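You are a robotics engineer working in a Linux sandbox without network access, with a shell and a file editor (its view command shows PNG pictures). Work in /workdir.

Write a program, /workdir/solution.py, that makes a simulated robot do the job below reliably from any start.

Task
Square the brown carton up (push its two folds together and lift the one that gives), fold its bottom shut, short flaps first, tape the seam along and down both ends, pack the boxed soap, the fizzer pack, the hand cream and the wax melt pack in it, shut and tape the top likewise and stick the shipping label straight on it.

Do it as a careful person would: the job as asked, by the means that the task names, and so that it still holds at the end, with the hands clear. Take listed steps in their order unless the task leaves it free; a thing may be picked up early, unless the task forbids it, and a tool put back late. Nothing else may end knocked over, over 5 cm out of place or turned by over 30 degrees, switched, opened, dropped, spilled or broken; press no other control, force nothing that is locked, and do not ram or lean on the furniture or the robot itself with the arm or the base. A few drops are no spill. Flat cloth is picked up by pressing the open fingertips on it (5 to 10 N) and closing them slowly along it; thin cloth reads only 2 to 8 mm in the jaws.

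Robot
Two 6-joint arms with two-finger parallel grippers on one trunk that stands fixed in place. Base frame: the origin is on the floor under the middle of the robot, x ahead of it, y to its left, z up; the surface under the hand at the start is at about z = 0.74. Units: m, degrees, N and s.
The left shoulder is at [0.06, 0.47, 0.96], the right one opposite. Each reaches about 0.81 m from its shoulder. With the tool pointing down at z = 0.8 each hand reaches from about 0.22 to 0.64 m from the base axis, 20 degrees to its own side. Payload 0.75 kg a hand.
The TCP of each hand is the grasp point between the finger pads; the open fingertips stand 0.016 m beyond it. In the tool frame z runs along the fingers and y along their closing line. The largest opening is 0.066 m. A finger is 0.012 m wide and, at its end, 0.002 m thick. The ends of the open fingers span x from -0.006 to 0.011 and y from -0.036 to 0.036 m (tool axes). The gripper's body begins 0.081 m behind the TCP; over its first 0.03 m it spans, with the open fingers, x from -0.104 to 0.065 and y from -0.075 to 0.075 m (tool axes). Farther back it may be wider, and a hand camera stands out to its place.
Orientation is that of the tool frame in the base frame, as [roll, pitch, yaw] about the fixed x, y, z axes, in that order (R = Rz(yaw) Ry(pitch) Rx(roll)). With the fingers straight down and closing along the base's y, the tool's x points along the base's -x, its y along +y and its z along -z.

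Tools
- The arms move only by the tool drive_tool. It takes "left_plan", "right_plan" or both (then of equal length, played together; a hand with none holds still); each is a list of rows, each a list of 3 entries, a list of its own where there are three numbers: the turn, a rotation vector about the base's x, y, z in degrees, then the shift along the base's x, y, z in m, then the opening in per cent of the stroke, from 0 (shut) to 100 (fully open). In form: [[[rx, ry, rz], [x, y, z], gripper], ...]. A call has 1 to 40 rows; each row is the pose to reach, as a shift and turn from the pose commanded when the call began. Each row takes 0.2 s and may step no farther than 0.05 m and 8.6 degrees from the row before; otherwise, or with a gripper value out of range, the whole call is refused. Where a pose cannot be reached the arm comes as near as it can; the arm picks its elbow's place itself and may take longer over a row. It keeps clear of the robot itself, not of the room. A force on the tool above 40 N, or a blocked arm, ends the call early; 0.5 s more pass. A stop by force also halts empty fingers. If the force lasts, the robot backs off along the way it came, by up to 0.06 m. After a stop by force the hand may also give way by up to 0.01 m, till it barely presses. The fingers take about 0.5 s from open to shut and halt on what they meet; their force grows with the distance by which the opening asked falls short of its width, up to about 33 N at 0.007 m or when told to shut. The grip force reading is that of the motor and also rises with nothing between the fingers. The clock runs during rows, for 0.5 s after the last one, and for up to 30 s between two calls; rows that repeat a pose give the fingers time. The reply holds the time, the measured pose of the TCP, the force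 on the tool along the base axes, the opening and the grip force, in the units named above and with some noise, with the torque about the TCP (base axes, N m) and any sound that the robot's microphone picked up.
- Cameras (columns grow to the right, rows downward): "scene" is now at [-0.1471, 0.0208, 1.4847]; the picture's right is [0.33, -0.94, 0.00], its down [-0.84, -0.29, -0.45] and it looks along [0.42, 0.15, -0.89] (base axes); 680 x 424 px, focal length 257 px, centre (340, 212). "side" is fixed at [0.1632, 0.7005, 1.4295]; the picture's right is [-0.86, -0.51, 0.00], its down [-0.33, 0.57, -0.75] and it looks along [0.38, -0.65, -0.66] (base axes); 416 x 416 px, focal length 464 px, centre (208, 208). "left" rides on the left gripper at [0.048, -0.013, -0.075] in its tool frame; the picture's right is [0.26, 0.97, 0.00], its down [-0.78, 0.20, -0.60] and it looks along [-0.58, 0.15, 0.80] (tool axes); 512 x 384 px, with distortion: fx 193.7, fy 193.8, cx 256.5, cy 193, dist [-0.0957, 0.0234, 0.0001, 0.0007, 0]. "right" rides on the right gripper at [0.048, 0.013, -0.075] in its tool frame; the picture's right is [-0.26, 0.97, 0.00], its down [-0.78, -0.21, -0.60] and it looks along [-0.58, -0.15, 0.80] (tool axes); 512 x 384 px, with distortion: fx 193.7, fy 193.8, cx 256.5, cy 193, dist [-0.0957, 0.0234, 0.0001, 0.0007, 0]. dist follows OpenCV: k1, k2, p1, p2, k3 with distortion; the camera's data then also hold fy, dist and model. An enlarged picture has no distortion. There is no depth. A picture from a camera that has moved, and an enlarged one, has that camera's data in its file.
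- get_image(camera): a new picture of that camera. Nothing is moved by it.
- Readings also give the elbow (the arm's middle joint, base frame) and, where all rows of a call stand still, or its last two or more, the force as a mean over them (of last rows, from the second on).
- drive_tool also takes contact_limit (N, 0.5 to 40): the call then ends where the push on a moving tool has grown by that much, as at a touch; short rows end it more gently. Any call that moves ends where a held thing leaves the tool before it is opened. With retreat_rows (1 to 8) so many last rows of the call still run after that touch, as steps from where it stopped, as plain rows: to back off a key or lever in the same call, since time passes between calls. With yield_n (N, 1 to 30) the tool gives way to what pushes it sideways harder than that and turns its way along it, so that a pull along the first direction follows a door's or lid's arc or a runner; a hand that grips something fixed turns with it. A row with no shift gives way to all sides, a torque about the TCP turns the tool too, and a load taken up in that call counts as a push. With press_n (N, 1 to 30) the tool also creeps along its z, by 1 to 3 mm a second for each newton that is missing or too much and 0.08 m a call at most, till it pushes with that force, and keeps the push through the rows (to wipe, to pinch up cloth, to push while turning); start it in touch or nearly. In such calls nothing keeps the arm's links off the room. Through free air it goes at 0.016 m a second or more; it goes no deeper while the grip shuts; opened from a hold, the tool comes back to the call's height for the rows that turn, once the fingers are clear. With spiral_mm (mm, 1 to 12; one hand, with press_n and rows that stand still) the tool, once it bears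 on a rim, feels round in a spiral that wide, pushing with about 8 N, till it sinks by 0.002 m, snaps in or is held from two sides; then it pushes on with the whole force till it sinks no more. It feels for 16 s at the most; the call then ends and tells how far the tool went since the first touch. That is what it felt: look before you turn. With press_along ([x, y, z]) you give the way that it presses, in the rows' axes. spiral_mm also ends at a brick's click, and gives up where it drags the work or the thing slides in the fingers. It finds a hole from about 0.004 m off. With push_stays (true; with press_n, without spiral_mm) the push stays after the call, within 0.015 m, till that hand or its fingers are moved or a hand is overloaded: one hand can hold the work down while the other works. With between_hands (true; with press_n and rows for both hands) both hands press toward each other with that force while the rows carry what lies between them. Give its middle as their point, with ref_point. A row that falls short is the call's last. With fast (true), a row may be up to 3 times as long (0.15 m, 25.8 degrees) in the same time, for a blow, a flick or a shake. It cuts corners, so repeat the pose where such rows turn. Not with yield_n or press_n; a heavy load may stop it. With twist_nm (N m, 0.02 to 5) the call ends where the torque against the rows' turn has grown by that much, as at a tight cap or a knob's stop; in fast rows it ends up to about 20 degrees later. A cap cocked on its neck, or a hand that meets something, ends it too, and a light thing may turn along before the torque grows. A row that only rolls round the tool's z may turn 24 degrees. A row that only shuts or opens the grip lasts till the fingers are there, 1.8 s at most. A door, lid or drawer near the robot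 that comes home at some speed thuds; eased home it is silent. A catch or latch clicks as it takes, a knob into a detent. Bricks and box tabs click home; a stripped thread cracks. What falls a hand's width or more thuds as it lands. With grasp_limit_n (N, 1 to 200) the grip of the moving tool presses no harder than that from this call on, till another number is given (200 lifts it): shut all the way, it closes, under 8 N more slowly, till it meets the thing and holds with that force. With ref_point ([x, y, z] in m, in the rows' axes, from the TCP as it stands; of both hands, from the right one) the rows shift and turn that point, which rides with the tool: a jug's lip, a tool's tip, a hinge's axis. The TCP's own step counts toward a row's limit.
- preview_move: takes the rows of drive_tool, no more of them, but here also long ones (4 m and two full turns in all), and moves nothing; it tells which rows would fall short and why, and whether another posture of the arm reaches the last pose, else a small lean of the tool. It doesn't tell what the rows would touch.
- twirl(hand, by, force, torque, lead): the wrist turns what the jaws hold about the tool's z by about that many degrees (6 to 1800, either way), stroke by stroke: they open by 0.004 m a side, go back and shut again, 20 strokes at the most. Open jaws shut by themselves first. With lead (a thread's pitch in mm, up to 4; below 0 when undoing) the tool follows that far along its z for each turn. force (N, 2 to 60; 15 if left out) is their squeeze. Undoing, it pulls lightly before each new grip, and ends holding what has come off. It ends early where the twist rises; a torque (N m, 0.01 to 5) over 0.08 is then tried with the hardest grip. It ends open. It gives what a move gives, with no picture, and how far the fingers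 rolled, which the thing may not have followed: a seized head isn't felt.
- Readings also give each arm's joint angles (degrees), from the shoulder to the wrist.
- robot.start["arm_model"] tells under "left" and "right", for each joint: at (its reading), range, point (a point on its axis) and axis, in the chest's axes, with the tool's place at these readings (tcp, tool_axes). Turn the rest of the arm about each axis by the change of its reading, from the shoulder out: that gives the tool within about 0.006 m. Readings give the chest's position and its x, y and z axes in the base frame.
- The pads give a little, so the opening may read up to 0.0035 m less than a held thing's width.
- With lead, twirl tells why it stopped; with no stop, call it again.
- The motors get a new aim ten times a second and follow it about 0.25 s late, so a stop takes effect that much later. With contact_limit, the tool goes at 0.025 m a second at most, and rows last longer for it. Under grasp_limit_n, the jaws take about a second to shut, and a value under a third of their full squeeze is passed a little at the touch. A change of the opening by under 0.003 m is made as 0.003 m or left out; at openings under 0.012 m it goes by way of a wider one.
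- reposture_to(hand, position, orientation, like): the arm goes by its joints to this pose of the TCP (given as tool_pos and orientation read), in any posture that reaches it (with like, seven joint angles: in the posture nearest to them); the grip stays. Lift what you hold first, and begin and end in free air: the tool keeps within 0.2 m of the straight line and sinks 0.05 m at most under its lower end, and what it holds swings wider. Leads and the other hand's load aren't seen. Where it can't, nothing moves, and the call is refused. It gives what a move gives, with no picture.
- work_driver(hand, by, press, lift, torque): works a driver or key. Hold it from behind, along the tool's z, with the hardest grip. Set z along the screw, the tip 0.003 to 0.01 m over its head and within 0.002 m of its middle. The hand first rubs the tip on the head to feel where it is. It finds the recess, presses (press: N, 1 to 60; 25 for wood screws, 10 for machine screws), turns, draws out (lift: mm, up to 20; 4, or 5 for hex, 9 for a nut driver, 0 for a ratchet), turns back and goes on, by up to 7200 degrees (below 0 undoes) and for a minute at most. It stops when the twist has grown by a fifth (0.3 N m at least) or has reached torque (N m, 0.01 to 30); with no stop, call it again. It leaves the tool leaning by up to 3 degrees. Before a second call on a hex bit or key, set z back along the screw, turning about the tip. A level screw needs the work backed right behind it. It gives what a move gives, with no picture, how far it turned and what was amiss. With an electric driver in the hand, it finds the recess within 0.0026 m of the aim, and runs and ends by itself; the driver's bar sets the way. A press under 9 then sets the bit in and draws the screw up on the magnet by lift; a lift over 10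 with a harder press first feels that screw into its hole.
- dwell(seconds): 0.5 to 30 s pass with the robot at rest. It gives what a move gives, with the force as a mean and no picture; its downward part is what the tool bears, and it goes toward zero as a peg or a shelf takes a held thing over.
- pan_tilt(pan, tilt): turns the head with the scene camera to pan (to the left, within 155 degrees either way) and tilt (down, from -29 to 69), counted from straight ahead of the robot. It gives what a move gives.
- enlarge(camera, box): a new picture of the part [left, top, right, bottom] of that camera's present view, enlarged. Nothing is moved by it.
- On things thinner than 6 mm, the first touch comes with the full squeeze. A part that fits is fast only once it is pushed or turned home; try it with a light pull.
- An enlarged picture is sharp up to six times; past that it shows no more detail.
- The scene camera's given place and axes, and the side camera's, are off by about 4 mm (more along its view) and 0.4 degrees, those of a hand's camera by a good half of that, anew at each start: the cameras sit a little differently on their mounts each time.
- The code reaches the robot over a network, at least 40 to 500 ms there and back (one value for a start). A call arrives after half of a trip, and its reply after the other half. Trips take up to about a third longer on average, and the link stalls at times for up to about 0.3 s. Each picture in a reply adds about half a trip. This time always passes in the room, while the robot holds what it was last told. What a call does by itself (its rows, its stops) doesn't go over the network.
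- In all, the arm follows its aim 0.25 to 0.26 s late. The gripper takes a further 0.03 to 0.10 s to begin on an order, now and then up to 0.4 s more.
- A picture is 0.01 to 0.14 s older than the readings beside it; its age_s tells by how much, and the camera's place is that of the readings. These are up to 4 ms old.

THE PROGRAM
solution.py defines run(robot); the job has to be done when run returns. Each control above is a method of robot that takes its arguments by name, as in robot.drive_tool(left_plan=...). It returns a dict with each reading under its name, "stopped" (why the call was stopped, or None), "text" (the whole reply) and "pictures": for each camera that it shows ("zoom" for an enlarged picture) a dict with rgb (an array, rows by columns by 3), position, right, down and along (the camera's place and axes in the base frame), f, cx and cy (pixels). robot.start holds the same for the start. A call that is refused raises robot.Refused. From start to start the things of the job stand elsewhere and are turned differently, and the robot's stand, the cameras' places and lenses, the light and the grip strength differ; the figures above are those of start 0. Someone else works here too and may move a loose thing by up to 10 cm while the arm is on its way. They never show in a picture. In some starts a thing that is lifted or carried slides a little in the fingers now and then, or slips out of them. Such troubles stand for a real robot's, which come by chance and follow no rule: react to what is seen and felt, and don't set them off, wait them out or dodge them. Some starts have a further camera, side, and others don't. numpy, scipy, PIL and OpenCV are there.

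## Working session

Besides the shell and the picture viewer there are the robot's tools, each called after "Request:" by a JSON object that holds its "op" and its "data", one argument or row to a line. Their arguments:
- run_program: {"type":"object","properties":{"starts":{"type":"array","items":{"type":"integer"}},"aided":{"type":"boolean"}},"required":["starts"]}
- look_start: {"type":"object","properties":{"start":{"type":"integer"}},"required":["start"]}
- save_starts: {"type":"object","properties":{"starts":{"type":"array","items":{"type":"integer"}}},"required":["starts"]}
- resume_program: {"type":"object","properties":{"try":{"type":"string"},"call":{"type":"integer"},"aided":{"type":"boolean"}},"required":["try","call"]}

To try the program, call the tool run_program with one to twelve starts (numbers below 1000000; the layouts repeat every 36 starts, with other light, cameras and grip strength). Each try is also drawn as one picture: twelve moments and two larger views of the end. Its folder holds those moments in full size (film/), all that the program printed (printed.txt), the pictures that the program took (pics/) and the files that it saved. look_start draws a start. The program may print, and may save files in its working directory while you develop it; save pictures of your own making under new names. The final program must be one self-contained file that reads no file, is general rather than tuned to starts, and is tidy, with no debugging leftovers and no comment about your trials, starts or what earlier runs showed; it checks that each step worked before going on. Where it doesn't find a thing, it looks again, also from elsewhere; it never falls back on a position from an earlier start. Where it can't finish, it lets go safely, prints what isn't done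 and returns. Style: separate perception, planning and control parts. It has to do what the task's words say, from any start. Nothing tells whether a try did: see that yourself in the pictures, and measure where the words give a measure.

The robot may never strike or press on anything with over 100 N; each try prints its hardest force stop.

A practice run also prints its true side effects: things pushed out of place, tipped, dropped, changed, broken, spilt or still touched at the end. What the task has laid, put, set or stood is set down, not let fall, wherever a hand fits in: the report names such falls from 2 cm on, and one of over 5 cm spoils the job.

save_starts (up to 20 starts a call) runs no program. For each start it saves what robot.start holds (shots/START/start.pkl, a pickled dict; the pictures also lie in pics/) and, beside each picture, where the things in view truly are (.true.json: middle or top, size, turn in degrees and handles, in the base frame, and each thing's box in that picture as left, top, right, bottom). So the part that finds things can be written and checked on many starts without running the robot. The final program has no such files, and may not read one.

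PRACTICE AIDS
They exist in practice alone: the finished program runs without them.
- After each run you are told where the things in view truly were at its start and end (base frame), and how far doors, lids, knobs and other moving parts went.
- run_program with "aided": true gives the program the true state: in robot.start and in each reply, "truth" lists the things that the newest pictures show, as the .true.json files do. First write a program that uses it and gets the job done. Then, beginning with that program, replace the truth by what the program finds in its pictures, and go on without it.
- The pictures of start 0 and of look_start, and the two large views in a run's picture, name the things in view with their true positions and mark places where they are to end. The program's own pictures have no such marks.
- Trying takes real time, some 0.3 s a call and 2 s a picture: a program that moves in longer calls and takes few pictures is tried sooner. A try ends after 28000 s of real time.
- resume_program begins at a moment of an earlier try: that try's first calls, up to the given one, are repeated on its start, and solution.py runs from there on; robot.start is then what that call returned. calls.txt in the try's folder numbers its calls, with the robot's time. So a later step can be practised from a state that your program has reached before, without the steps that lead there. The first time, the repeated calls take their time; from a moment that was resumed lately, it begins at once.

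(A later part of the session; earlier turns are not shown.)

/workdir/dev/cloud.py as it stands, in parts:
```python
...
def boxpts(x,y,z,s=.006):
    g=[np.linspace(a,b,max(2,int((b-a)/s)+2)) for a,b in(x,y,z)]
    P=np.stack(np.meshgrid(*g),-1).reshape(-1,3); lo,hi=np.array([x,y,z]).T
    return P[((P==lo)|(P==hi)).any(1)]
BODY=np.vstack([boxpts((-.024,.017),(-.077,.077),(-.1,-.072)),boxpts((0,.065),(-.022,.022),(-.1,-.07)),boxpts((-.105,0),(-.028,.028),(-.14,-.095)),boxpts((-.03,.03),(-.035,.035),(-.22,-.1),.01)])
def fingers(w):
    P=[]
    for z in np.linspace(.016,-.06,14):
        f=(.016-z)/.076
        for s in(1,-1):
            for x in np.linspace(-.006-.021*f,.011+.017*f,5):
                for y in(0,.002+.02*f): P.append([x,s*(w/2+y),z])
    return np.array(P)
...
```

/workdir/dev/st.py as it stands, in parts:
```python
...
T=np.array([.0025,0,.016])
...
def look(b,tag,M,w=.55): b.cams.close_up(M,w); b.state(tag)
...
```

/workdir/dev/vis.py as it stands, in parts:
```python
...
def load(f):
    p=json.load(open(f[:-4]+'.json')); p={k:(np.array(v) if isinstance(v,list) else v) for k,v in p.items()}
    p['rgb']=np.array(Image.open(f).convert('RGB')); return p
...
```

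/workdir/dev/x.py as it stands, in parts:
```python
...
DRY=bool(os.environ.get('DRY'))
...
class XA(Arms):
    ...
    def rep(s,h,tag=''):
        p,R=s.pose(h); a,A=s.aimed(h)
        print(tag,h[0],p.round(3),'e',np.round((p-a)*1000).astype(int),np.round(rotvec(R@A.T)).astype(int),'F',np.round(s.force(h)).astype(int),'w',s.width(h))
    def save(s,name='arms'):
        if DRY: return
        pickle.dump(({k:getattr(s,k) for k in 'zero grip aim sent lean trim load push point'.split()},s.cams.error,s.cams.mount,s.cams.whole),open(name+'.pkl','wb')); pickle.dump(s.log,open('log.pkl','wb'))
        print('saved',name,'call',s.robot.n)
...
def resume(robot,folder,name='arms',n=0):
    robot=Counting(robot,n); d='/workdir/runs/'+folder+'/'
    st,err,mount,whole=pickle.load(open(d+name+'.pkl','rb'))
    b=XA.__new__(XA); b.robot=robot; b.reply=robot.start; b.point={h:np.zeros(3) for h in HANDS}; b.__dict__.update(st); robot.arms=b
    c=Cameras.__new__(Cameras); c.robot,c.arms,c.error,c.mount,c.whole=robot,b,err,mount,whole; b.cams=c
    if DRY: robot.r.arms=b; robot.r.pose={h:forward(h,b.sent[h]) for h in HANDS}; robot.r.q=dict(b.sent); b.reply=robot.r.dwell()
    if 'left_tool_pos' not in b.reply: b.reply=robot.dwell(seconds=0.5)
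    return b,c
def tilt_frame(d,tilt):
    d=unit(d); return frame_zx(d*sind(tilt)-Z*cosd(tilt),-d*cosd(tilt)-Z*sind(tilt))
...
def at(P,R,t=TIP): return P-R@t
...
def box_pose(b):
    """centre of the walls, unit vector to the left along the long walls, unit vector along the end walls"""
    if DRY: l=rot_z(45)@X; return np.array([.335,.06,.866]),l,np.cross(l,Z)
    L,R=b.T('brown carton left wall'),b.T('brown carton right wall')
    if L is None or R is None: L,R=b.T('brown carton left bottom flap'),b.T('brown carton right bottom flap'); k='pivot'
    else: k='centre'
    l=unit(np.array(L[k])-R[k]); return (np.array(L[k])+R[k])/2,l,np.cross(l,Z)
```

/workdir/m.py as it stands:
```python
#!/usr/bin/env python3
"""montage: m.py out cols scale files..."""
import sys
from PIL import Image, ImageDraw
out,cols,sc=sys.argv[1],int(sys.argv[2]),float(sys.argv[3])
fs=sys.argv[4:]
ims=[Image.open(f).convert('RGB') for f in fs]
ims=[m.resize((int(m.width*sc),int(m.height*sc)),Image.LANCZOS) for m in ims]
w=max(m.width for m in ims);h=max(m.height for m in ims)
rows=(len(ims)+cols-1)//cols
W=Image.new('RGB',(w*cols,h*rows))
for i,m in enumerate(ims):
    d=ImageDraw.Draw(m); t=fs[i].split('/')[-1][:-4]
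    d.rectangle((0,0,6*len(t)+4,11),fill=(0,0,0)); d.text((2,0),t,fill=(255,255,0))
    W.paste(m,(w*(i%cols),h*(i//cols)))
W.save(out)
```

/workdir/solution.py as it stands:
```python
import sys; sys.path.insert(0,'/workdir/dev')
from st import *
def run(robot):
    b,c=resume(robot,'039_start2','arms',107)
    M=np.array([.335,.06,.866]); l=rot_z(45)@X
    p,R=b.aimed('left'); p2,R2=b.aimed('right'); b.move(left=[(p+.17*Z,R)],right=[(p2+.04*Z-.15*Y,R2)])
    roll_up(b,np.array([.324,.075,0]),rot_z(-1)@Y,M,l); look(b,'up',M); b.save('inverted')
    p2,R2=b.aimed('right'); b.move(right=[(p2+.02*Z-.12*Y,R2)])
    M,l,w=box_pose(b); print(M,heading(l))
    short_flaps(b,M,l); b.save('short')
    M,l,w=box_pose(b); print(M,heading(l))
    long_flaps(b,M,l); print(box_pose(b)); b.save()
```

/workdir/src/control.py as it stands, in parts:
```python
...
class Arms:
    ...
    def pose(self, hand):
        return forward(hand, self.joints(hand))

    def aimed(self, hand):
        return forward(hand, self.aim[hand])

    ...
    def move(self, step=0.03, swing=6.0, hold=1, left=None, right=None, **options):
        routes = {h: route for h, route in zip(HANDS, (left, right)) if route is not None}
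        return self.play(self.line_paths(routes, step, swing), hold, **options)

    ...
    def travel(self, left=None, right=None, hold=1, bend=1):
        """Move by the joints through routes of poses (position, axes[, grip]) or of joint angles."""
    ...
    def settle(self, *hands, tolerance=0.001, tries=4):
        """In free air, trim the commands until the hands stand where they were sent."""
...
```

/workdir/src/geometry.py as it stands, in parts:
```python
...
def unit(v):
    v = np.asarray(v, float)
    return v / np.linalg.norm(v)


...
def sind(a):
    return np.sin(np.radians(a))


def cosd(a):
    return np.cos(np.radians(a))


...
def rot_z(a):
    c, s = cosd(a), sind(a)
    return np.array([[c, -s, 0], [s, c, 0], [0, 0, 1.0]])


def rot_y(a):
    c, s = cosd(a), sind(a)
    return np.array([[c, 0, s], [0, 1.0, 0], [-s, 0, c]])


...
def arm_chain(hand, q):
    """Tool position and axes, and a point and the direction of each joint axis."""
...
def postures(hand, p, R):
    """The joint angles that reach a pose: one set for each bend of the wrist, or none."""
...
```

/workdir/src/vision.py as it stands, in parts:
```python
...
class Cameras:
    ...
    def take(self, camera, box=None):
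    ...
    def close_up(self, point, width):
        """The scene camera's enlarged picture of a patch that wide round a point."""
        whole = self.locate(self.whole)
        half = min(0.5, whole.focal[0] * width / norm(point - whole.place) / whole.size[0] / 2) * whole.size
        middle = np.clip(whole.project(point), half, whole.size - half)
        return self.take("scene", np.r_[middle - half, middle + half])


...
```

View /tmp/a.png

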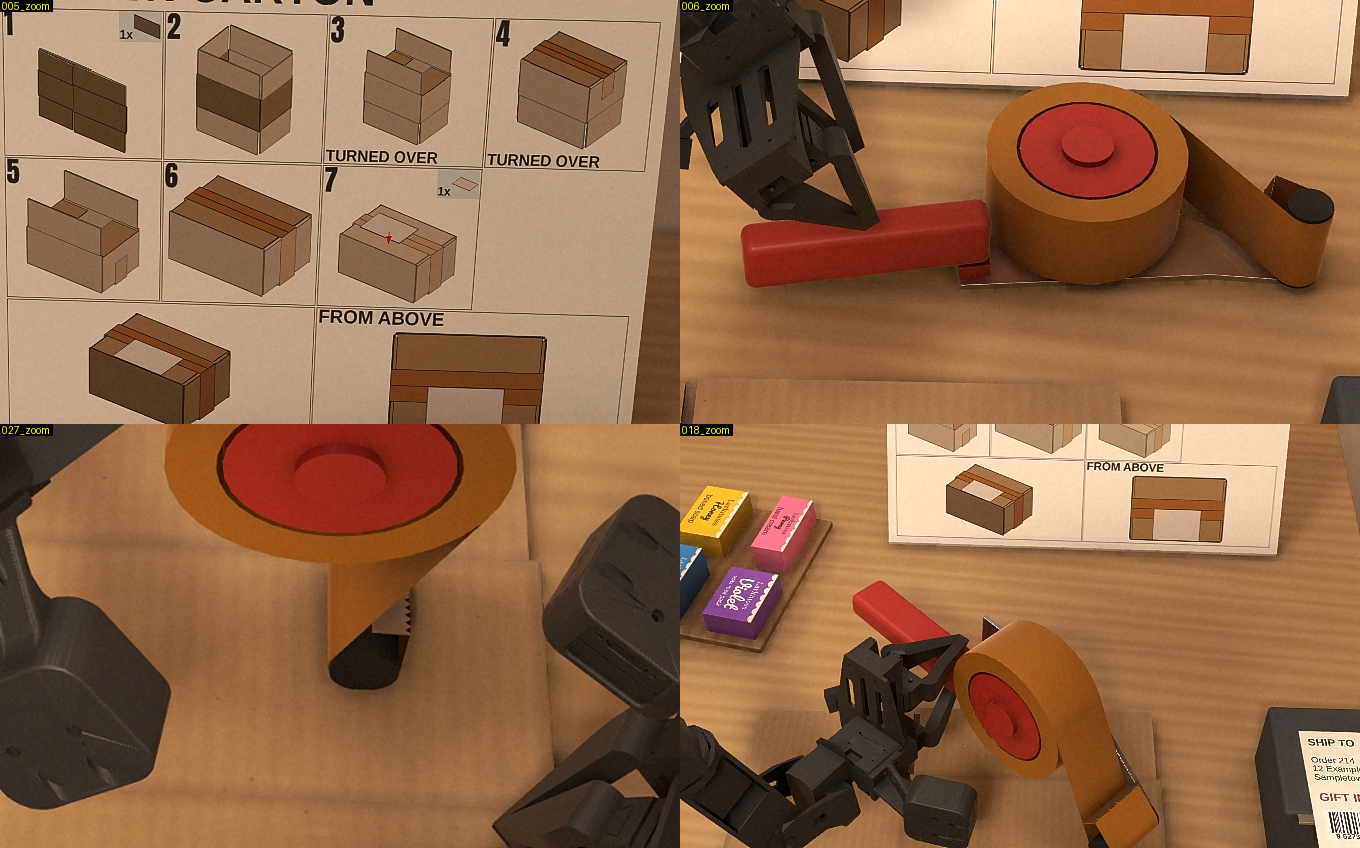

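```bash
cd /workdir; cat dev/cloud.py; cat dry.py; sed -n 1,200p runs/030_start2/solution.py; cat runs/039_start2/solution.py
```

```text
from x import *
def boxpts(x,y,z,s=.006):
    g=[np.linspace(a,b,max(2,int((b-a)/s)+2)) for a,b in(x,y,z)]
    P=np.stack(np.meshgrid(*g),-1).reshape(-1,3); lo,hi=np.array([x,y,z]).T
    return P[((P==lo)|(P==hi)).any(1)]
BODY=np.vstack([boxpts((-.024,.017),(-.077,.077),(-.1,-.072)),boxpts((0,.065),(-.022,.022),(-.1,-.07)),boxpts((-.105,0),(-.028,.028),(-.14,-.095)),boxpts((-.03,.03),(-.035,.035),(-.22,-.1),.01)])
def fingers(w):
    P=[]
    for z in np.linspace(.016,-.06,14):
        f=(.016-z)/.076
        for s in(1,-1):
            for x in np.linspace(-.006-.021*f,.011+.017*f,5):
                for y in(0,.002+.02*f): P.append([x,s*(w/2+y),z])
    return np.array(P)
def sdist(P,c,R,half):
    d=np.abs((P-c)@R)-half; return np.linalg.norm(np.maximum(d,0),axis=-1)+np.minimum(d.max(-1),0)
"""kinematic dry run of solution.py (no physics)"""
import os,sys; os.environ['DRY']='1'; sys.path.insert(0,'/workdir/dev')
from x import *
class Fake:
    class Refused(Exception): pass
    start={}
    def dwell(s,**k):
        r=dict(stopped=None,text='clock',clock=0)
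        for h in HANDS:
            q=s.arms.aim[h]-s.arms.zero[h]; p,R=forward(h,q)
            r.update({h+'_tool_pos':p,h+'_orientation':Rotation.from_matrix(R).as_euler('xyz',degrees=True),h+'_joint angles':np.insert(q,2,0),h+'_force':np.zeros(3),h+'_wrist_torque':np.zeros(3),h+'_grip_width':s.arms.grip[h]*.00066})
        return r
    def drive_tool(s,**k): return s.dwell()
    reposture_to=pan_tilt=drive_tool
XA.pose=XA.aimed; XA.settle=lambda *a,**k:None; XA.rep=lambda *a,**k:None; XA.state=lambda *a,**k:None
Cameras.close_up=Cameras.take=lambda *a,**k:None
import solution; solution.run(Fake())
import sys; sys.path.insert(0,'/workdir/dev')
from x import *
def run(robot):
    b,c=resume(robot,'026_start2','s',45)
    c0=np.array([.343,.183,TABLE]); ex=rot_z(-87)@X
    c1=np.array([.323,.165,TABLE]); e1=-Y
    def pts(c0,ex,h,F=0):
        L=tilt_frame(ex,10); R=tilt_frame(-ex,25)
        return (at(c0-.06*ex+Z*(h+.008),L),L,0,-Z*F),(at(c0+.21*ex+Z*(h+.010),R),R,0,-Z*F)
    l,r=pts(c0,ex,.06); b.travel(left=[l],right=[r])
    l,r=pts(c0,ex,.015); b.move(left=[l],right=[r]); b.settle(*HANDS)
    l,r=zip(pts(c0,ex,0,4),pts(c1,e1,0,4),pts(c1,e1,0.003,0),pts(c1,e1,.03)); b.move(left=l,right=r,step=.01)
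    c.close_up(c1+.07*e1,.55); b.state('slid'); b.save('slid')
    c0,ex=flat_pose(b)
    L=thin_frame(ex,32,-X); R=thin_frame(-ex,12,-X)
    TL=np.array([.0015,-.002,.016]); TR=np.array([.0015,-.033,.016])
    PL=c0-.11*ex; PR=c0+.26*ex
    b.move(left=[(at(PL-.012*ex+.03*Z,L,TL),L)],right=[(at(PR+.012*ex+.03*Z,R,TR),R,100)])
    b.move(left=[(at(PL-.008*ex+.006*Z,L,TL),L)],right=[(at(PR+.010*ex+.006*Z,R,TR),R)],step=.01); b.settle(*HANDS)
    b.move(left=[(at(PL-.008*ex+.001*Z,L,TL),L,0,-Z*3)],right=[(at(PR+.010*ex-.001*Z,R,TR),R,100,-Z*3)],step=.003)
    b.rep('left'); b.rep('right')
    zl=(b.pose('left')[0]+b.pose('left')[1]@TL)[2]-TABLE; zr=(b.pose('right')[0]+b.pose('right')[1]@TR)[2]-TABLE; print('touch',zl,zr)
    b.move(left=[(at(PL-.008*ex+(zl+.0014)*Z,L,TL),L,0,0*Z)],right=[(at(PR+.010*ex+(zr+.008)*Z,R,TR),R,100,0*Z)],step=.003); b.settle(*HANDS,tolerance=.0005)
    b.rep('left'); b.rep('right')
    def row(th,F,up=0):
        P=c0+.11*ex+.15*(cosd(th)*ex+sind(th)*Z)+(zr+.0028+up)*Z; d=unit(P-PL-.0035*Z)
        Rr=thin_frame(-ex,12+np.clip(th-20,0,60)/6,-X)
        return dict(left=[(at(PL+(zl+.0014)*Z,L,TL),L,0,F*(d@ex)*ex)],right=[(at(P,Rr,TR),Rr,100,-F*d)])
    for th,F,up in[(2,2,0),(2,12,0),(10,12,.003),(10,16,.003),(10,20,.003),(10,24,.003),(10,28,.003),(20,20,.005),(30,16,.005),(45,12,.005),(60,9,.005),(80,8,.005)]:
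        ok=b.move(**row(th,F,up),step=.005,hold=2)
        c.close_up(c0+.07*ex+.03*Z,.5); b.state(f'th{th} F{F}'); b.rep('left'); b.rep('right')
        if not ok or norm(b.pose('right')[0]-b.aimed('right')[0])>.025: break
    b.save()
import sys; sys.path.insert(0,'/workdir/dev')
from x import *
def run(robot):
    b,c=resume(robot,'030_start2','arms',89)
    c0,ex=np.array([.326,.161,TABLE]),rot_z(-91)@X
    TR=np.array([.0015,-.033,.016])
    def row(c0,th,V,H,up=0):
        P=c0+.11*ex+.15*(cosd(th)*ex+sind(th)*Z)+(.0035+up)*Z; Rr=thin_frame(-ex,22+np.clip(th-80,0,55)*.25,-X)
        return (at(P,Rr,TR),Rr,100,-V*Z-H*ex)
    def look(tag):
        c.close_up(c0+.06*Z,.5); b.state(tag); b.rep('right')
    p,R=b.aimed('left'); d=.07*ex
    b.move(left=[(p+d,R,0,4*ex)],right=[row(c0+d,80,3,4)],step=.008,hold=2); c0=c0+d; look('shift')
    b.move(right=[row(c0,82,13,3)],step=.004); look('press')
    p,R=b.aimed('left')
    b.move(left=[(p,R,0,0*Z),(p-.05*ex+.005*Z,R),(p-.14*ex+.04*Z,R)],step=.015); look('left off')
    V=lambda t:np.interp(t,[80,100,115,135],[13,13,9,6]); H=lambda t:np.interp(t,[80,100,120,135],[3,2,0,-1])
    for a,e in((84,105),(108,120),(123,135)):
        b.move(right=[row(c0,t,V(t),H(t)) for t in np.arange(a,e+1,3)],step=.006,hold=2); look(e)
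    b.move(right=[row(c0,t,0,0,up) for t,up in[(130,0),(120,.001),(110,.002),(100,.004)]],step=.006,hold=2); look('back')
    p,R=b.aimed('right'); b.move(right=[(p+.03*Z+.015*ex,R)],step=.006,hold=2); look('free')
    b.reply=b.robot.dwell(seconds=10); look('10s')
    b.save()
```

```bash
cd /workdir; cat >> dev/st.py <<'E'
from cloud import BODY,fingers,boxpts,sdist
from scipy.spatial import cKDTree
ROL=np.array([.141,-.051,0]); PG=np.array([-.045,-.0175,0]); RG=tilt_frame(X,35)
def disc(c,r,z=(-.029,.029)): return np.array([[c[0]+r*cosd(a),c[1]+r*sind(a),k] for a in range(0,360,15) for k in np.linspace(*z,5)])
GUN=np.vstack([disc((.037,.009),.054),disc((.141,-.051),.012),boxpts((-.154,-.024),(-.028,-.007),(-.015,.015),.01),boxpts((-.03,.135),(-.05,-.02),(-.029,-.027),.01)])
def armcloud(h,q,w,gun=False):
    p,R,pts,_=arm_chain(h,q); P=[p+np.vstack([BODY,fingers(w)])@R.T]
    if gun: P.append(p+((GUN-PG)@RG)@R.T)
    a,e=pts[3],pts[2]; u=unit(e-a); v=unit(np.cross(u,Z)); n=np.cross(u,v)
    P.append([a+t*(e-a)+.035*(cosd(k)*v+sind(k)*n) for t in np.linspace(0,1,12) for k in range(0,360,45)])
    return np.vstack(P)
def gap(b,gun=True): return cKDTree(armcloud('left',b.aim['left'],.022,gun)).query(armcloud('right',b.aim['right'],b.grip['right']*.00066))[0].min()
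def gun_frame(d,phi): return np.column_stack([-cosd(phi)*d-sind(phi)*Z,-sind(phi)*d+cosd(phi)*Z,np.cross(Z,d)])
def gun_hand(rol,G): return rol+G@(PG-ROL),G@RG
def take_gun(b,g,yaw):
    G=rot_z(yaw); P=g+G@PG; R=G@RG
    b.travel(left=[(P-.06*R[:,2]+.2*Z,R,100)]); b.move(left=[(P-.05*R[:,2],R)]); b.settle('left')
    b.move(left=[(P,R)],step=.01); b.move(left=[(P,R,0)],hold=4); b.rep('left')
    b.load['left']=(5.2,RG.T@(np.array([.02,-.005,-.003])-PG)); b.point['left']=RG.T@(ROL-PG)
    b.move(left=[(P+.03*Z,R)],step=.005); b.move(left=[(P+.26*Z-.03*X,R)],step=.015); b.rep('left')
def gun_true(b):
    t=b.T('red tape gun'); 
    if t and not DRY: print({k:v for k,v in t.items() if k not in('box','name')})
def roller(b):
    p,R=b.pose('left'); return p+R@b.point['left']
E
cat > solution.py <<'E'
import sys; sys.path.insert(0,'/workdir/dev')
from st import *
def run(robot):
    b,c=resume(robot,'050_start2','arms',145)
    M=np.array([.33,.0605,.9205]); d=unit([.7312,.6822,0]); w=np.cross(d,Z)
    p2,R2=b.aimed('right'); b.move(right=[(p2+.05*Z-.1*Y,R2)]); b.travel(right=[PARK])
    p,R=b.aimed('left'); b.move(left=[(p+.05*Z+.05*Y,R)])
    take_gun(b,np.array([.594,-.013,.769]),-77); gun_true(b)
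    def L(s,z,phi,F=(0,0),y=0): return (*gun_hand(M+s*d+z*Z+y*w,gun_frame(d,phi)),0,F[0]*d+F[1]*Z)
    b.move(left=[L(.0,.11,60),L(-.16,.08,92),L(-.16,-.055,92)],step=.015,swing=4); b.settle('left'); b.rep('left'); gun_true(b); print(b.aim['left'].round())
    RR=tilt_frame(Y,40); TM=np.array([-.006,0,.016])
    def H(s,z,F=0): return (at(M+s*d+z*Z,RR,TM),RR,100,-F*Z)
    b.travel(right=[H(.065,.07)]); b.settle('right'); print(gap(b),b.aim['right'].round())
    b.move(right=[H(.065,.035,2),H(.065,0,12)],step=.005,hold=2); b.rep('right'); look(b,'held',M); print(gap(b))
    b.save('ready')
    def step(rows,tag):
        ok=b.move(left=rows,step=.005,swing=3,hold=2); r=roller(b)-M
        print(tag,'roller',np.round([r@d*1000,r@w*1000,r[2]*1000],1),'gap',round(gap(b),3)); b.rep('left'); look(b,'',M,.45); c.take('right')
        if not ok: raise SystemExit
    step([L(-.1255,-.055,92,(5,0))],'touch')
    step([L(-.1255,-.0,92,(5,0))],'up')
    step([L(-.1135-.012*cosd(a),.012*sind(a),92-a/18,(5*cosd(a),-10*sind(a))) for a in(20,45,70,90)]+[L(-.06,.012,87,(0,-12))],'top')
    print([t for t in b.truth or [] if 'tape' in t['name']])
    b.save()
E
python3 dry.py
```

```text
Traceback (most recent call last):
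  File "/workdir/dry.py", line 17, in <module>
    import solution; solution.run(Fake())
                     ~~~~~~~~~~~~^^^^^^^^
  File "/workdir/solution.py", line 8, in run
    take_gun(b,np.array([.594,-.013,.769]),-77); gun_true(b)
    ~~~~~~~~^^^^^^^^^^^^^^^^^^^^^^^^^^^^^^^^^^^
  File "/workdir/dev/st.py", line 67, in take_gun
    b.move(left=[(P+.03*Z,R)],step=.005); b.move(left=[(P+.26*Z-.03*X,R)],step=.015); b.rep('left')
                                          ~~~~~~^^^^^^^^^^^^^^^^^^^^^^^^^^^^^^^^^^^^
  File "/workdir/src/control.py", line 144, in move
    return self.play(self.line_paths(routes, step, swing), hold, **options)
                     ~~~~~~~~~~~~~~~^^^^^^^^^^^^^^^^^^^^^
  File "/workdir/src/control.py", line 138, in line_paths
    paths[h].append((nearest_posture(h, p, turn(turns[h], part) @ now[h][1], like), goal[h][2], push))
                     ~~~~~~~~~~~~~~~^^^^^^^^^^^^^^^^^^^^^^^^^^^^^^^^^^^^^^^^^^^^^^
  File "/workdir/src/geometry.py", line 125, in nearest_posture
    raise Failure(f"the {hand} hand cannot reach {np.round(p, 3)}")
geometry.Failure: the left hand cannot reach [0.537 0.027 1.029]
```

```bash
cd /workdir; sed -i 's/(P+.26\*Z-.03\*X,R)/(P+.1*Z+.05*Y,R),(P+.26*Z-.04*X+.15*Y,R)/; s/(P-.06\*R\[:,2\]+.2\*Z,R,100)/(P-.14*R[:,2]+.14*Z+.06*Y,R,100)/' dev/st.py; python3 dry.py
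```

```text
  WARN left margin -4 jump 357 sing 41 q [  89.   15.   88.  -53.   45. -111.]
[  89.   15.   88.  -53.   45. -111.]
0.08305465999787344 [ 54.  39.  51.  27.  58. -44.]
0.08289481555740168
touch roller [-125.5    0.   -55. ] gap 0.076
up roller [-125.5   -0.    -0. ] gap 0.059
top roller [-60.  -0.  12.] gap 0.011
[]
```

```bash
cd /workdir; cat > /tmp/t.py <<'E'
import sys; sys.path.insert(0,'/workdir/dev')
from st import *
G=rot_z(-77); P=np.array([.594,-.013,.769])+G@PG; R=G@RG
def pr(t,p,R): print(t,[q.round() for q in postures('left',p,R)])
pr('grasp',P,R); pr('lift',P+.26*Z-.04*X+.15*Y,R)
M=np.array([.33,.0605,.9205]); d=unit([.7312,.6822,0])
for s,z,phi in[(0,.11,60),(-.16,.08,92),(-.125,-.055,92),(-.06,.012,87),(0,.012,70),(.08,.012,45),(.125,0,45),(.125,-.055,45),(.125,-.055,70)]:
    pr((s,z,phi),*gun_hand(M+s*d+z*Z,gun_frame(d,phi)))
E
python3 /tmp/t.py
```

```text
grasp [array([ 35.,  66.,  42.,  31.,  49., -58.]), array([  35.,   66.,   42., -149.,  -49.,  122.])]
lift [array([ 22.,  24.,  69.,  30.,  68., -62.]), array([  22.,   24.,   69., -150.,  -68.,  118.])]
(0, 0.11, 60) [array([ 40.,  -7.,  88.,  33.,  46., 177.]), array([  40.,   -7.,   88., -147.,  -46.,   -3.])]
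(-0.16, 0.08, 92) [array([  89.,   15.,   62.,  -39.,   63., -134.]), array([ 89.,  15.,  62., 141., -63.,  46.])]
(-0.125, -0.055, 92) [array([  85.,   11.,   94.,  -53.,   41., -112.]), array([ 85.,  11.,  94., 127., -41.,  68.])]
(-0.06, 0.012, 87) [array([  74.,   -0.,   95.,  -34.,   38., -134.]), array([ 74.,  -0.,  95., 146., -38.,  46.])]
(0, 0.012, 70) [array([ 49.,  -7., 104.,  22.,  27., 178.]), array([  49.,   -7.,  104., -158.,  -27.,   -2.])]
(0.08, 0.012, 45) [array([ 17.,   4., 102.,  72.,  53., 137.]), array([  17.,    4.,  102., -108.,  -53.,  -43.])]
(0.125, 0, 45) [array([ 11.,   9.,  98.,  72.,  58., 134.]), array([  11.,    9.,   98., -108.,  -58.,  -46.])]
(0.125, -0.055, 45) [array([ 11.,  13., 104.,  78.,  56., 123.]), array([  11.,   13.,  104., -102.,  -56.,  -57.])]
(0.125, -0.055, 70) [array([ 27.,  -1., 110.,  60.,  32., 129.]), array([  27.,   -1.,  110., -120.,  -32.,  -51.])]
```

```bash
cd /workdir; cat > /tmp/t.py <<'E'
import sys; sys.path.insert(0,'/workdir/dev')
from st import *
for flip,tilt in((0,35),(1,35),(1,48)):
  Rg=tilt_frame(X,tilt)@rot_z(180*flip)
  G=rot_z(-85); print('flip',flip,tilt,'grasp',[q.round() for q in postures('left',np.array([.56,.0,.769])+G@PG,G@Rg)][:1])
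  for gam in(30,45,60,75,90):
    d=rot_z(gam)@X
    for zt in(.9205,.853):
      M=np.array([.33,.06,zt]); Q=[]
      for s,z,phi in[(-.15,-.055,92),(-.125,0,92),(-.06,.012,87),(-.03,.012,80),(0,.012,70),(.04,.012,57),(.08,.012,45),(.125,0,45),(.125,-.055,45),(.125,-.055,70)]:
        G=gun_frame(d,phi); o=postures('left',M+s*d+z*Z+G@(PG-ROL),G@Rg)
        if o: Q.append(o[0])
      Q=np.array(Q); print(gam,zt,len(Q),Q.min(0).round(),Q.max(0).round())
E
python3 /tmp/t.py
```

```text
flip 0 35 grasp [array([ 34.,  60.,  54.,  37.,  48., -72.])]
30 0.9205 10 [  14.   -6.   76.  -50.   30. -163.] [ 87.  27. 104.  71.  70. 172.]
30 0.853 10 [  14.   -3.   83.  -71.   17. -156.] [ 87.  32. 112.  76.  67. 160.]
45 0.9205 10 [  11.   -7.   83.  -53.   26. -175.] [ 88.  16. 112.  79.  56. 149.]
45 0.853 10 [  11.   -4.   93.  -64.   14. -131.] [ 88.  20. 119.  88.  54. 170.]
60 0.9205 10 [  11.  -14.   64.  -53.   14. -177.] [ 86.  29. 127.  91.  64. 169.]
60 0.853 10 [  11.  -10.   75.  -59.    8. -105.] [ 86.  32. 132. 107.  56. 142.]
75 0.9205 10 [  18.  -26.   33.  -52.   12. -117.] [ 84.  48. 143. 107.  82. 174.]
75 0.853 10 [  18.  -19.   48.  -95.   13. -104.] [ 84.  47. 149. 138.  73. 105.]
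90 0.9205 8 [  42.  -40.   51. -100.   15. -102.] [ 78.  30. 152. -53.  83. -22.]
90 0.853 8 [  42.  -33.   65. -148.   16.  -91.] [ 78.  30. 160. -55.  76.  28.]
flip 1 35 grasp [array([ 34.,  60.,  54.,  37.,  48., 108.])]
30 0.9205 10 [ 14.  -6.  76. -50.  30. -58.] [ 87.  27. 104.  71.  70.  60.]
30 0.853 10 [ 14.  -3.  83. -71.  17. -74.] [ 87.  32. 112.  76.  67.  84.]
45 0.9205 10 [ 11.  -7.  83. -53.  26. -57.] [ 88.  16. 112.  79.  56.  70.]
45 0.853 10 [ 11.  -4.  93. -64.  14. -75.] [ 88.  20. 119.  88.  54.  84.]
60 0.9205 10 [ 11. -14.  64. -53.  14. -62.] [ 86.  29. 127.  91.  64.  72.]
60 0.853 10 [ 11. -10.  75. -59.   8. -87.] [ 86.  32. 132. 107.  56.  83.]
75 0.9205 10 [ 18. -26.  33. -52.  12. -67.] [ 84.  48. 143. 107.  82.  87.]
75 0.853 10 [  18.  -19.   48.  -95.   13. -101.] [ 84.  47. 149. 138.  73. 129.]
90 0.9205 8 [  42.  -40.   51. -100.   15.   78.] [ 78.  30. 152. -53.  83. 158.]
90 0.853 8 [  42.  -33.   65. -148.   16. -152.] [ 78.  30. 160. -55.  76. 171.]
flip 1 48 grasp [array([31., 59., 63., 61., 44., 85.])]
30 0.9205 10 [ 14.  -1.  58. -26.  44. -41.] [85. 34. 93. 59. 85. 37.]
30 0.853 10 [ 14.   1.  68. -33.  34. -52.] [ 85.  37. 101.  61.  79.  47.]
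45 0.9205 10 [ 10.  -2.  70. -33.  45. -44.] [ 85.  19. 101.  64.  70.  51.]
45 0.853 10 [ 10.  -1.  82. -38.  34. -55.] [ 85.  22. 109.  69.  64.  60.]
60 0.9205 10 [  9. -10.  48. -36.  34. -44.] [ 84.  34. 117.  69.  77.  58.]
60 0.853 10 [  9.  -7.  63. -39.  22. -61.] [ 84.  34. 123.  80.  66.  66.]
75 0.9205 8 [ 12. -22.  57. -35.  31. -38.] [ 75.  22. 135.  73.  77.  65.]
75 0.853 10 [ 12. -17.  32. -39.  17. -66.] [ 81.  52. 142.  96.  83.  73.]
90 0.9205 8 [ 28. -39.  36. -39.  13.   9.] [ 74.  35. 147.  42.  92.  87.]
90 0.853 8 [ 28. -34.  57. -50.   7. -87.] [ 74.  31. 156. 137.  79. 102.]
```

```bash
cd /workdir; sed -i 's/PG=np.array(\[-.045,-.0175,0\]); RG=tilt_frame(X,35)/PG=np.array([-.048,-.0175,0]); RG=tilt_frame(X,50)@rot_z(180)/; s/(P-.14\*R\[:,2\]+.14\*Z+.06\*Y,R,100)/(P-.06*R[:,2]+.2*Z+.1*Y,R,75)/; s/b.move(left=\[(P-.05\*R\[:,2\],R)\]); b.settle/b.move(left=[(P+.05*Z,R)]); b.settle/' dev/st.py; python3 dry.py
```

```text
[ 86.  20.  73. -30.  58.  48.]
0.08305465999787356 [ 54.  39.  51.  27.  58. -44.]
0.08289481555740183
touch roller [-125.5   -0.   -55. ] gap 0.076
up roller [-125.5   -0.    -0. ] gap 0.059
top roller [-60.   0.  12.] gap 0.011
[]
```

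Request:
{"op": "resume_program", "data": {
  "try": "050_start2",
  "call": 145,
  "aided": true
}}

```text
start 2: the program ran to its end; ended at 386 s after 36 calls; force stops 0; side effects: order carton back bottom is still touched; order carton front bottom is still touched; tape gun is still touched; picture: runs/051_start2/film.png
truly, at the start (base frame, m): brown carton middle [0.343, 0.183, 0.742], turned -87.0 degrees; boxed soap middle [0.705, 0.406, 0.763], turned 171.0 degrees; brown carton inside top [0.298, 0.18, 0.818], turned -87.0 degrees; fizzer pack middle [0.603, 0.423, 0.767], turned 171.0 degrees; hand cream middle [0.69, 0.325, 0.764], turned 171.0 degrees; wax melt pack middle [0.587, 0.344, 0.761], turned 171.0 degrees; shipping label middle [0.366, -0.224, 0.815], turned -88.0 degrees; pink rosette middle [0.488, 0.524, 0.786], turned -90.0 degrees; brown carton back bottom flap middle [0.262, 0.028, 0.751], turned to 0.0 degrees (shut 90.0, open 0.0); brown carton back wall middle [0.351, 0.033, 0.751], turned to 178.0 degrees (shut 90.0, open 0.0); hat box price card middle [0.562, 0.52, 0.783], turned -90.0 degrees; brown carton back top flap middle [0.44, 0.038, 0.751], turned to 0.0 degrees (shut 90.0, open 0.0); brown carton front bottom flap middle [0.254, 0.178, 0.742], turned to 0.0 degrees (shut 90.0, open 0.0); brown carton left bottom flap middle [0.256, 0.213, 0.748], turned to 0.0 degrees (shut 90.0, open 0.0); greeting card pick middle [0.628, 0.522, 0.805], turned -90.0 degrees; brown carton left wall middle [0.341, 0.218, 0.748], turned to 2.0 degrees (shut 90.0, open 0.0)
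truly, at the end (base frame, m): brown carton middle [0.264, 0.137, 0.866], turned -136.0 degrees; boxed soap middle [0.705, 0.406, 0.763], turned 171.0 degrees; brown carton inside top [0.318, 0.082, 0.911], turned -136.0 degrees; fizzer pack middle [0.603, 0.423, 0.767], turned 171.0 degrees; hand cream middle [0.69, 0.325, 0.764], turned 171.0 degrees; wax melt pack middle [0.587, 0.344, 0.761], turned 171.0 degrees; shipping label middle [0.366, -0.224, 0.815], turned -88.0 degrees; brown carton left bottom flap middle [0.367, 0.133, 0.913], turned to 89.2 degrees (shut 90.0, open 0.0); brown carton back bottom flap middle [0.345, 0.046, 0.938], turned to 56.7 degrees (shut 90.0, open 0.0); red tape gun middle [0.219, -0.035, 1.051], turned -115.0 degrees; brown carton front bottom flap middle [0.289, 0.112, 0.932], turned to 66.7 degrees (shut 90.0, open 0.0); brown carton left wall middle [0.396, 0.158, 0.866], turned to 87.3 degrees (shut 90.0, open 0.0); brown carton back wall middle [0.367, 0.023, 0.866], turned to 92.6 degrees (shut 90.0, open 0.0); brown carton right bottom flap middle [0.264, 0.027, 0.913], turned to 89.6 degrees (shut 90.0, open 0.0); brown carton right wall middle [0.236, 0.002, 0.866], turned to 87.3 degrees (shut 90.0, open 0.0); brown carton left top flap middle [0.396, 0.158, 0.781], turned to 0.0 degrees (shut 90.0, open 0.0)
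truly, parts that move: brown carton back bottom flap turns from 90 (shut) to 0 (open) degrees: 0 at the start, -6.3 to 90.3 on the way, 56.7 at the end; brown carton back wall turns from 90 (shut) to 0 (open) degrees: 178 at the start, 92.2 to 178 on the way, 92.6 at the end; brown carton back top flap turns from 90 (shut) to 0 (open) degrees: 0 at the start, 0 to 2.9 on the way, 1.3 at the end; brown carton front bottom flap turns from 90 (shut) to 0 (open) degrees: 0 at the start, -1.5 to 90.3 on the way, 66.7 at the end; brown carton left bottom flap turns from 90 (shut) to 0 (open) degrees: 0 at the start, 0 to 147.2 on the way, 89.2 at the end; brown carton left wall turns from 90 (shut) to 0 (open) degrees: 2 at the start, 2 to 87.8 on the way, 87.3 at the end; brown carton right wall turns from 90 (shut) to 0 (open) degrees: 85.2 at the start, 84.1 to 87.8 on the way, 87.3 at the end; brown carton right bottom flap turns from 90 (shut) to 0 (open) degrees: -0 at the start, -0 to 148.1 on the way, 89.6 at the end
 l [0.57  0.028 0.776] e [ 4 -2  7] [-1 -1  0] F [-7  4  3] w 0.0218
 l [0.528 0.179 1.035] e [ 1 -1  6] [ 0 -1  0] F [ 7 -4 -4] w 0.0217
{'centre': [0.548, 0.135, 1.024], 'size': [0.307, 0.125, 0.058], 'yaw': -77.0, 'tilt': 7, 'foot_top_z': [0.975, 1.073], 'handles': [[0.51, 0.222, 1.036]]}
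 l [ 0.184 -0.076  1.054] e [ 0 -1  1] [0 0 0] F [ 0  0 -6] w 0.0217
{'centre': [0.17, -0.095, 1.003], 'size': [0.307, 0.125, 0.058], 'yaw': -31.0, 'tilt': 98, 'foot_top_z': [0.845, 1.161], 'handles': [[0.171, -0.076, 1.096]]}
[ 86.  20.  73. -30.  58.  48.]
0.08305465999787356 [ 54.  39.  51.  27.  58. -44.]
 r [0.375 0.096 0.958] e [-3  6 29] [ 3  0 -1] F [-6 -9 30] w 0.066
held babf=56.5 carton [0.265, 0.136, 0.866] y-136.0 t90 frbf=66.6 gun [0.169, -0.096, 1.007] y-33.0 t98 lebf=89.2 lew=87.4 ribf=89.6 riw=87.4
0.08289481555740183
saved ready call 172
touch roller [-114.3    5.7  -55.3] gap 0.076
 l [ 0.216 -0.052  1.052] e [ 8  1 -1] [ 1 -1 -1] F [ -2 -10  -3] w 0.0217
 babf=56.6 carton [0.264, 0.137, 0.866] y-136.0 t90 frbf=66.6 gun [0.203, -0.07, 1.001] y-28.0 t98 lebf=89.2 lew=87.4 ribf=89.6 riw=87.4
up roller [-111.9    4.9   -0.4] gap 0.059
 l [ 0.218 -0.05   1.107] e [ 9  2 -2] [ 1 -1  0] F [-3  3 -7] w 0.0218
 babf=56.7 carton [0.264, 0.137, 0.866] y-136.0 t90 frbf=66.6 gun [0.204, -0.069, 1.055] y-31.0 t98 lebf=89.2 lew=87.4 ribf=89.6 riw=87.4
top roller [-95.8 -16.8 -12.6] gap 0.011
 l [ 0.243 -0.012  1.099] e [-26 -16 -24] [ 1  4 -2] F [ -4 -12  -2] w 0.0228
 babf=56.7 carton [0.264, 0.137, 0.866] y-136.0 t90 frbf=66.7 gun [0.219, -0.035, 1.051] y-115.0 t95 lebf=89.2 lew=87.3 ribf=89.6 riw=87.3
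[{'name': 'red tape gun', 'centre': [0.219, -0.035, 1.051], 'size': [0.307, 0.125, 0.058], 'yaw': -115.0, 'tilt': 95, 'foot_top_z': [0.887, 1.216], 'handles': [[0.24, -0.007, 1.14]]}]
saved arms call 181
```

```bash
cd /workdir; ls runs/051_start2/pics | grep png; python3 m.py /tmp/a.png 2 1 $(ls runs/051_start2/pics/*zoom.png | head -4) $(ls runs/051_start2/pics/*right.png | tail -2)
```

```text
183_zoom.png
213_zoom.png
216_zoom.png
217_right.png
219_zoom.png
220_right.png
222_zoom.png
223_right.png
```

View /tmp/a.png

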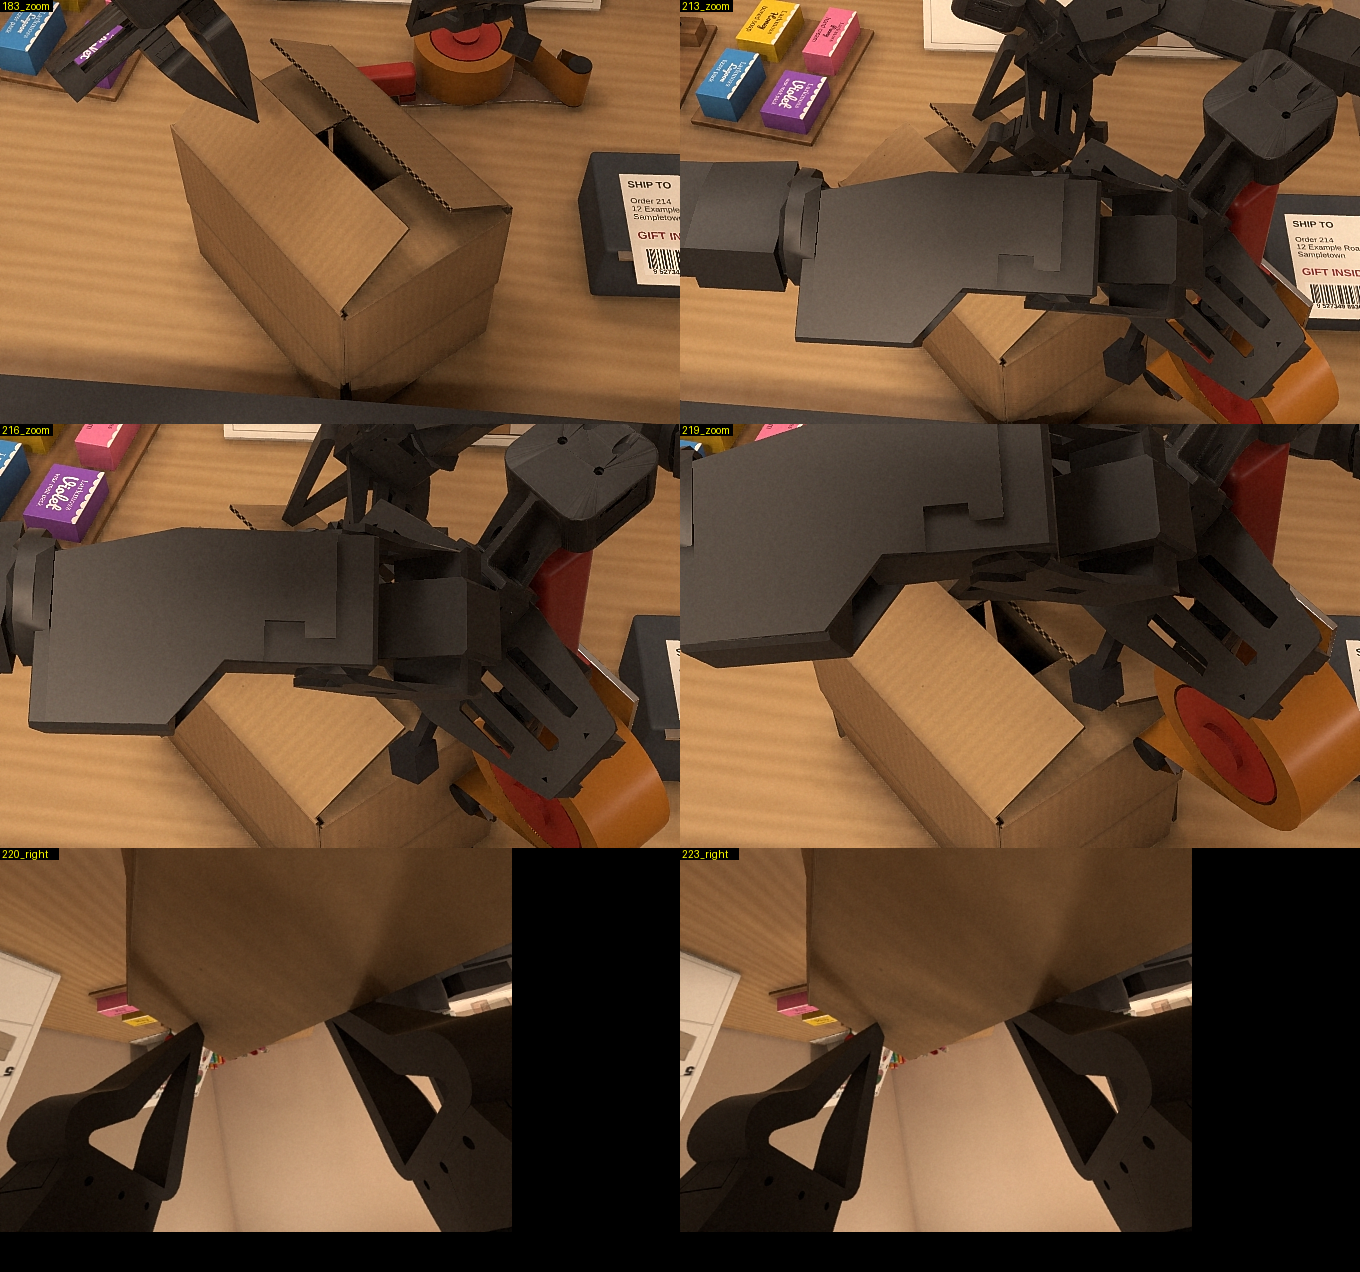

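```bash
cd /workdir
python3 - <<'E'
import re
s=open('/workdir/dev/st.py').read()
s=s.replace("b.move(left=[(P,R)],step=.01); b.move(left=[(P,R,0)],hold=4); b.rep('left')","b.move(left=[(P-.003*Z,R)],step=.006,hold=2); b.rep('left'); b.move(left=[(P-.003*Z,R,0)],hold=4); b.rep('left'); b.cams.close_up(P,.25); b.cams.take('left')")
s=s.replace("def gun_hand(rol,G): return rol+G@(PG-ROL),G@RG","def gun_hand(b,rol,G): R=G@b.Rg; return rol-R@b.point['left'],R")
s+='''
def gun_in_hand(b):
    """in-hand pose from the truth: swivel about the closing axis, and shift"""
    b.Rg=RG
    if DRY: return
    b.cams.take('left'); t=b.T('red tape gun'); p,R=b.pose('left'); c=R.T@(np.array(t['centre'])-p); h=R.T@(np.array(t['handles'][0])-p)
    u=c-h; g=RG.T@np.array([.093,.017,0]); a=np.degrees(np.arctan2(u[0],u[2])-np.arctan2(g[0],g[2]))
    b.Rg=RG@rot_y(-a); b.point['left']=c+b.Rg.T@ROL; print('swivel',a,'tcp in gun',-b.Rg@c)
'''
open('/workdir/dev/st.py','w').write(s)
E
cat > solution.py <<'E'
import sys; sys.path.insert(0,'/workdir/dev')
from st import *
def run(robot):
    b,c=resume(robot,'050_start2','arms',145)
    M=np.array([.33,.0605,.9205]); d=unit([.7312,.6822,0]); w=np.cross(d,Z)
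    p2,R2=b.aimed('right'); b.move(right=[(p2+.05*Z-.1*Y,R2)]); b.travel(right=[PARK])
    p,R=b.aimed('left'); b.move(left=[(p+.05*Z+.05*Y,R)])
    take_gun(b,np.array([.594,-.013,.769]),-77); gun_true(b); gun_in_hand(b)
    def L(s,z,phi,F=(0,0),y=0): return (*gun_hand(b,M+s*d+z*Z+y*w,gun_frame(d,phi)),0,F[0]*d+F[1]*Z)
    b.move(left=[L(.05,.05,70,y=-.2),L(0,.0,85,y=-.2)],step=.015,swing=4); gun_in_hand(b); b.save('gun')
    TM=np.array([.011,0,.016])
    def H(s,z,F=0,yaw=0): RR=rot_z(yaw)@tilt_frame(d,35); return (at(M+s*d+z*Z,RR,TM),RR,100,-F*Z)
    b.travel(right=[H(.07,.07)]); b.settle('right'); print(gap(b),b.aim['right'].round())
    b.move(right=[H(.07,.033,2),H(.07,0,8)],step=.004,hold=2); b.rep('right'); look(b,'held',M); print(gap(b))
    b.move(right=[H(.07,0,8,a) for a in range(5,46,5)]+[H(.07,0,12,45)],hold=2); b.rep('right'); look(b,'yawed',M); print(gap(b),b.aim['right'].round())
    for r in [L(-.1,.02,92,y=-.16),L(-.17,.0,92,y=-.08),L(-.16,-.055,92)]: b.move(left=[r],step=.015,swing=4); print(gap(b))
    b.settle('left'); b.rep('left'); gun_in_hand(b); look(b,'ready',M); print(box_pose(b))
    b.save('ready')
E
python3 dry.py
```

```text
0.0940022924676413 [ 65.  46.  35. -13.  67.  23.]
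0.09401469343201257
0.13198107714143054 [ 56.  48.  45.  21.  58. -39.]
0.13814541322091975
0.13159856139414602
0.06902696228513715
(array([0.335, 0.06 , 0.866]), array([0.7071, 0.7071, 0.    ]), array([ 0.7071, -0.7071,  0.    ]))
```

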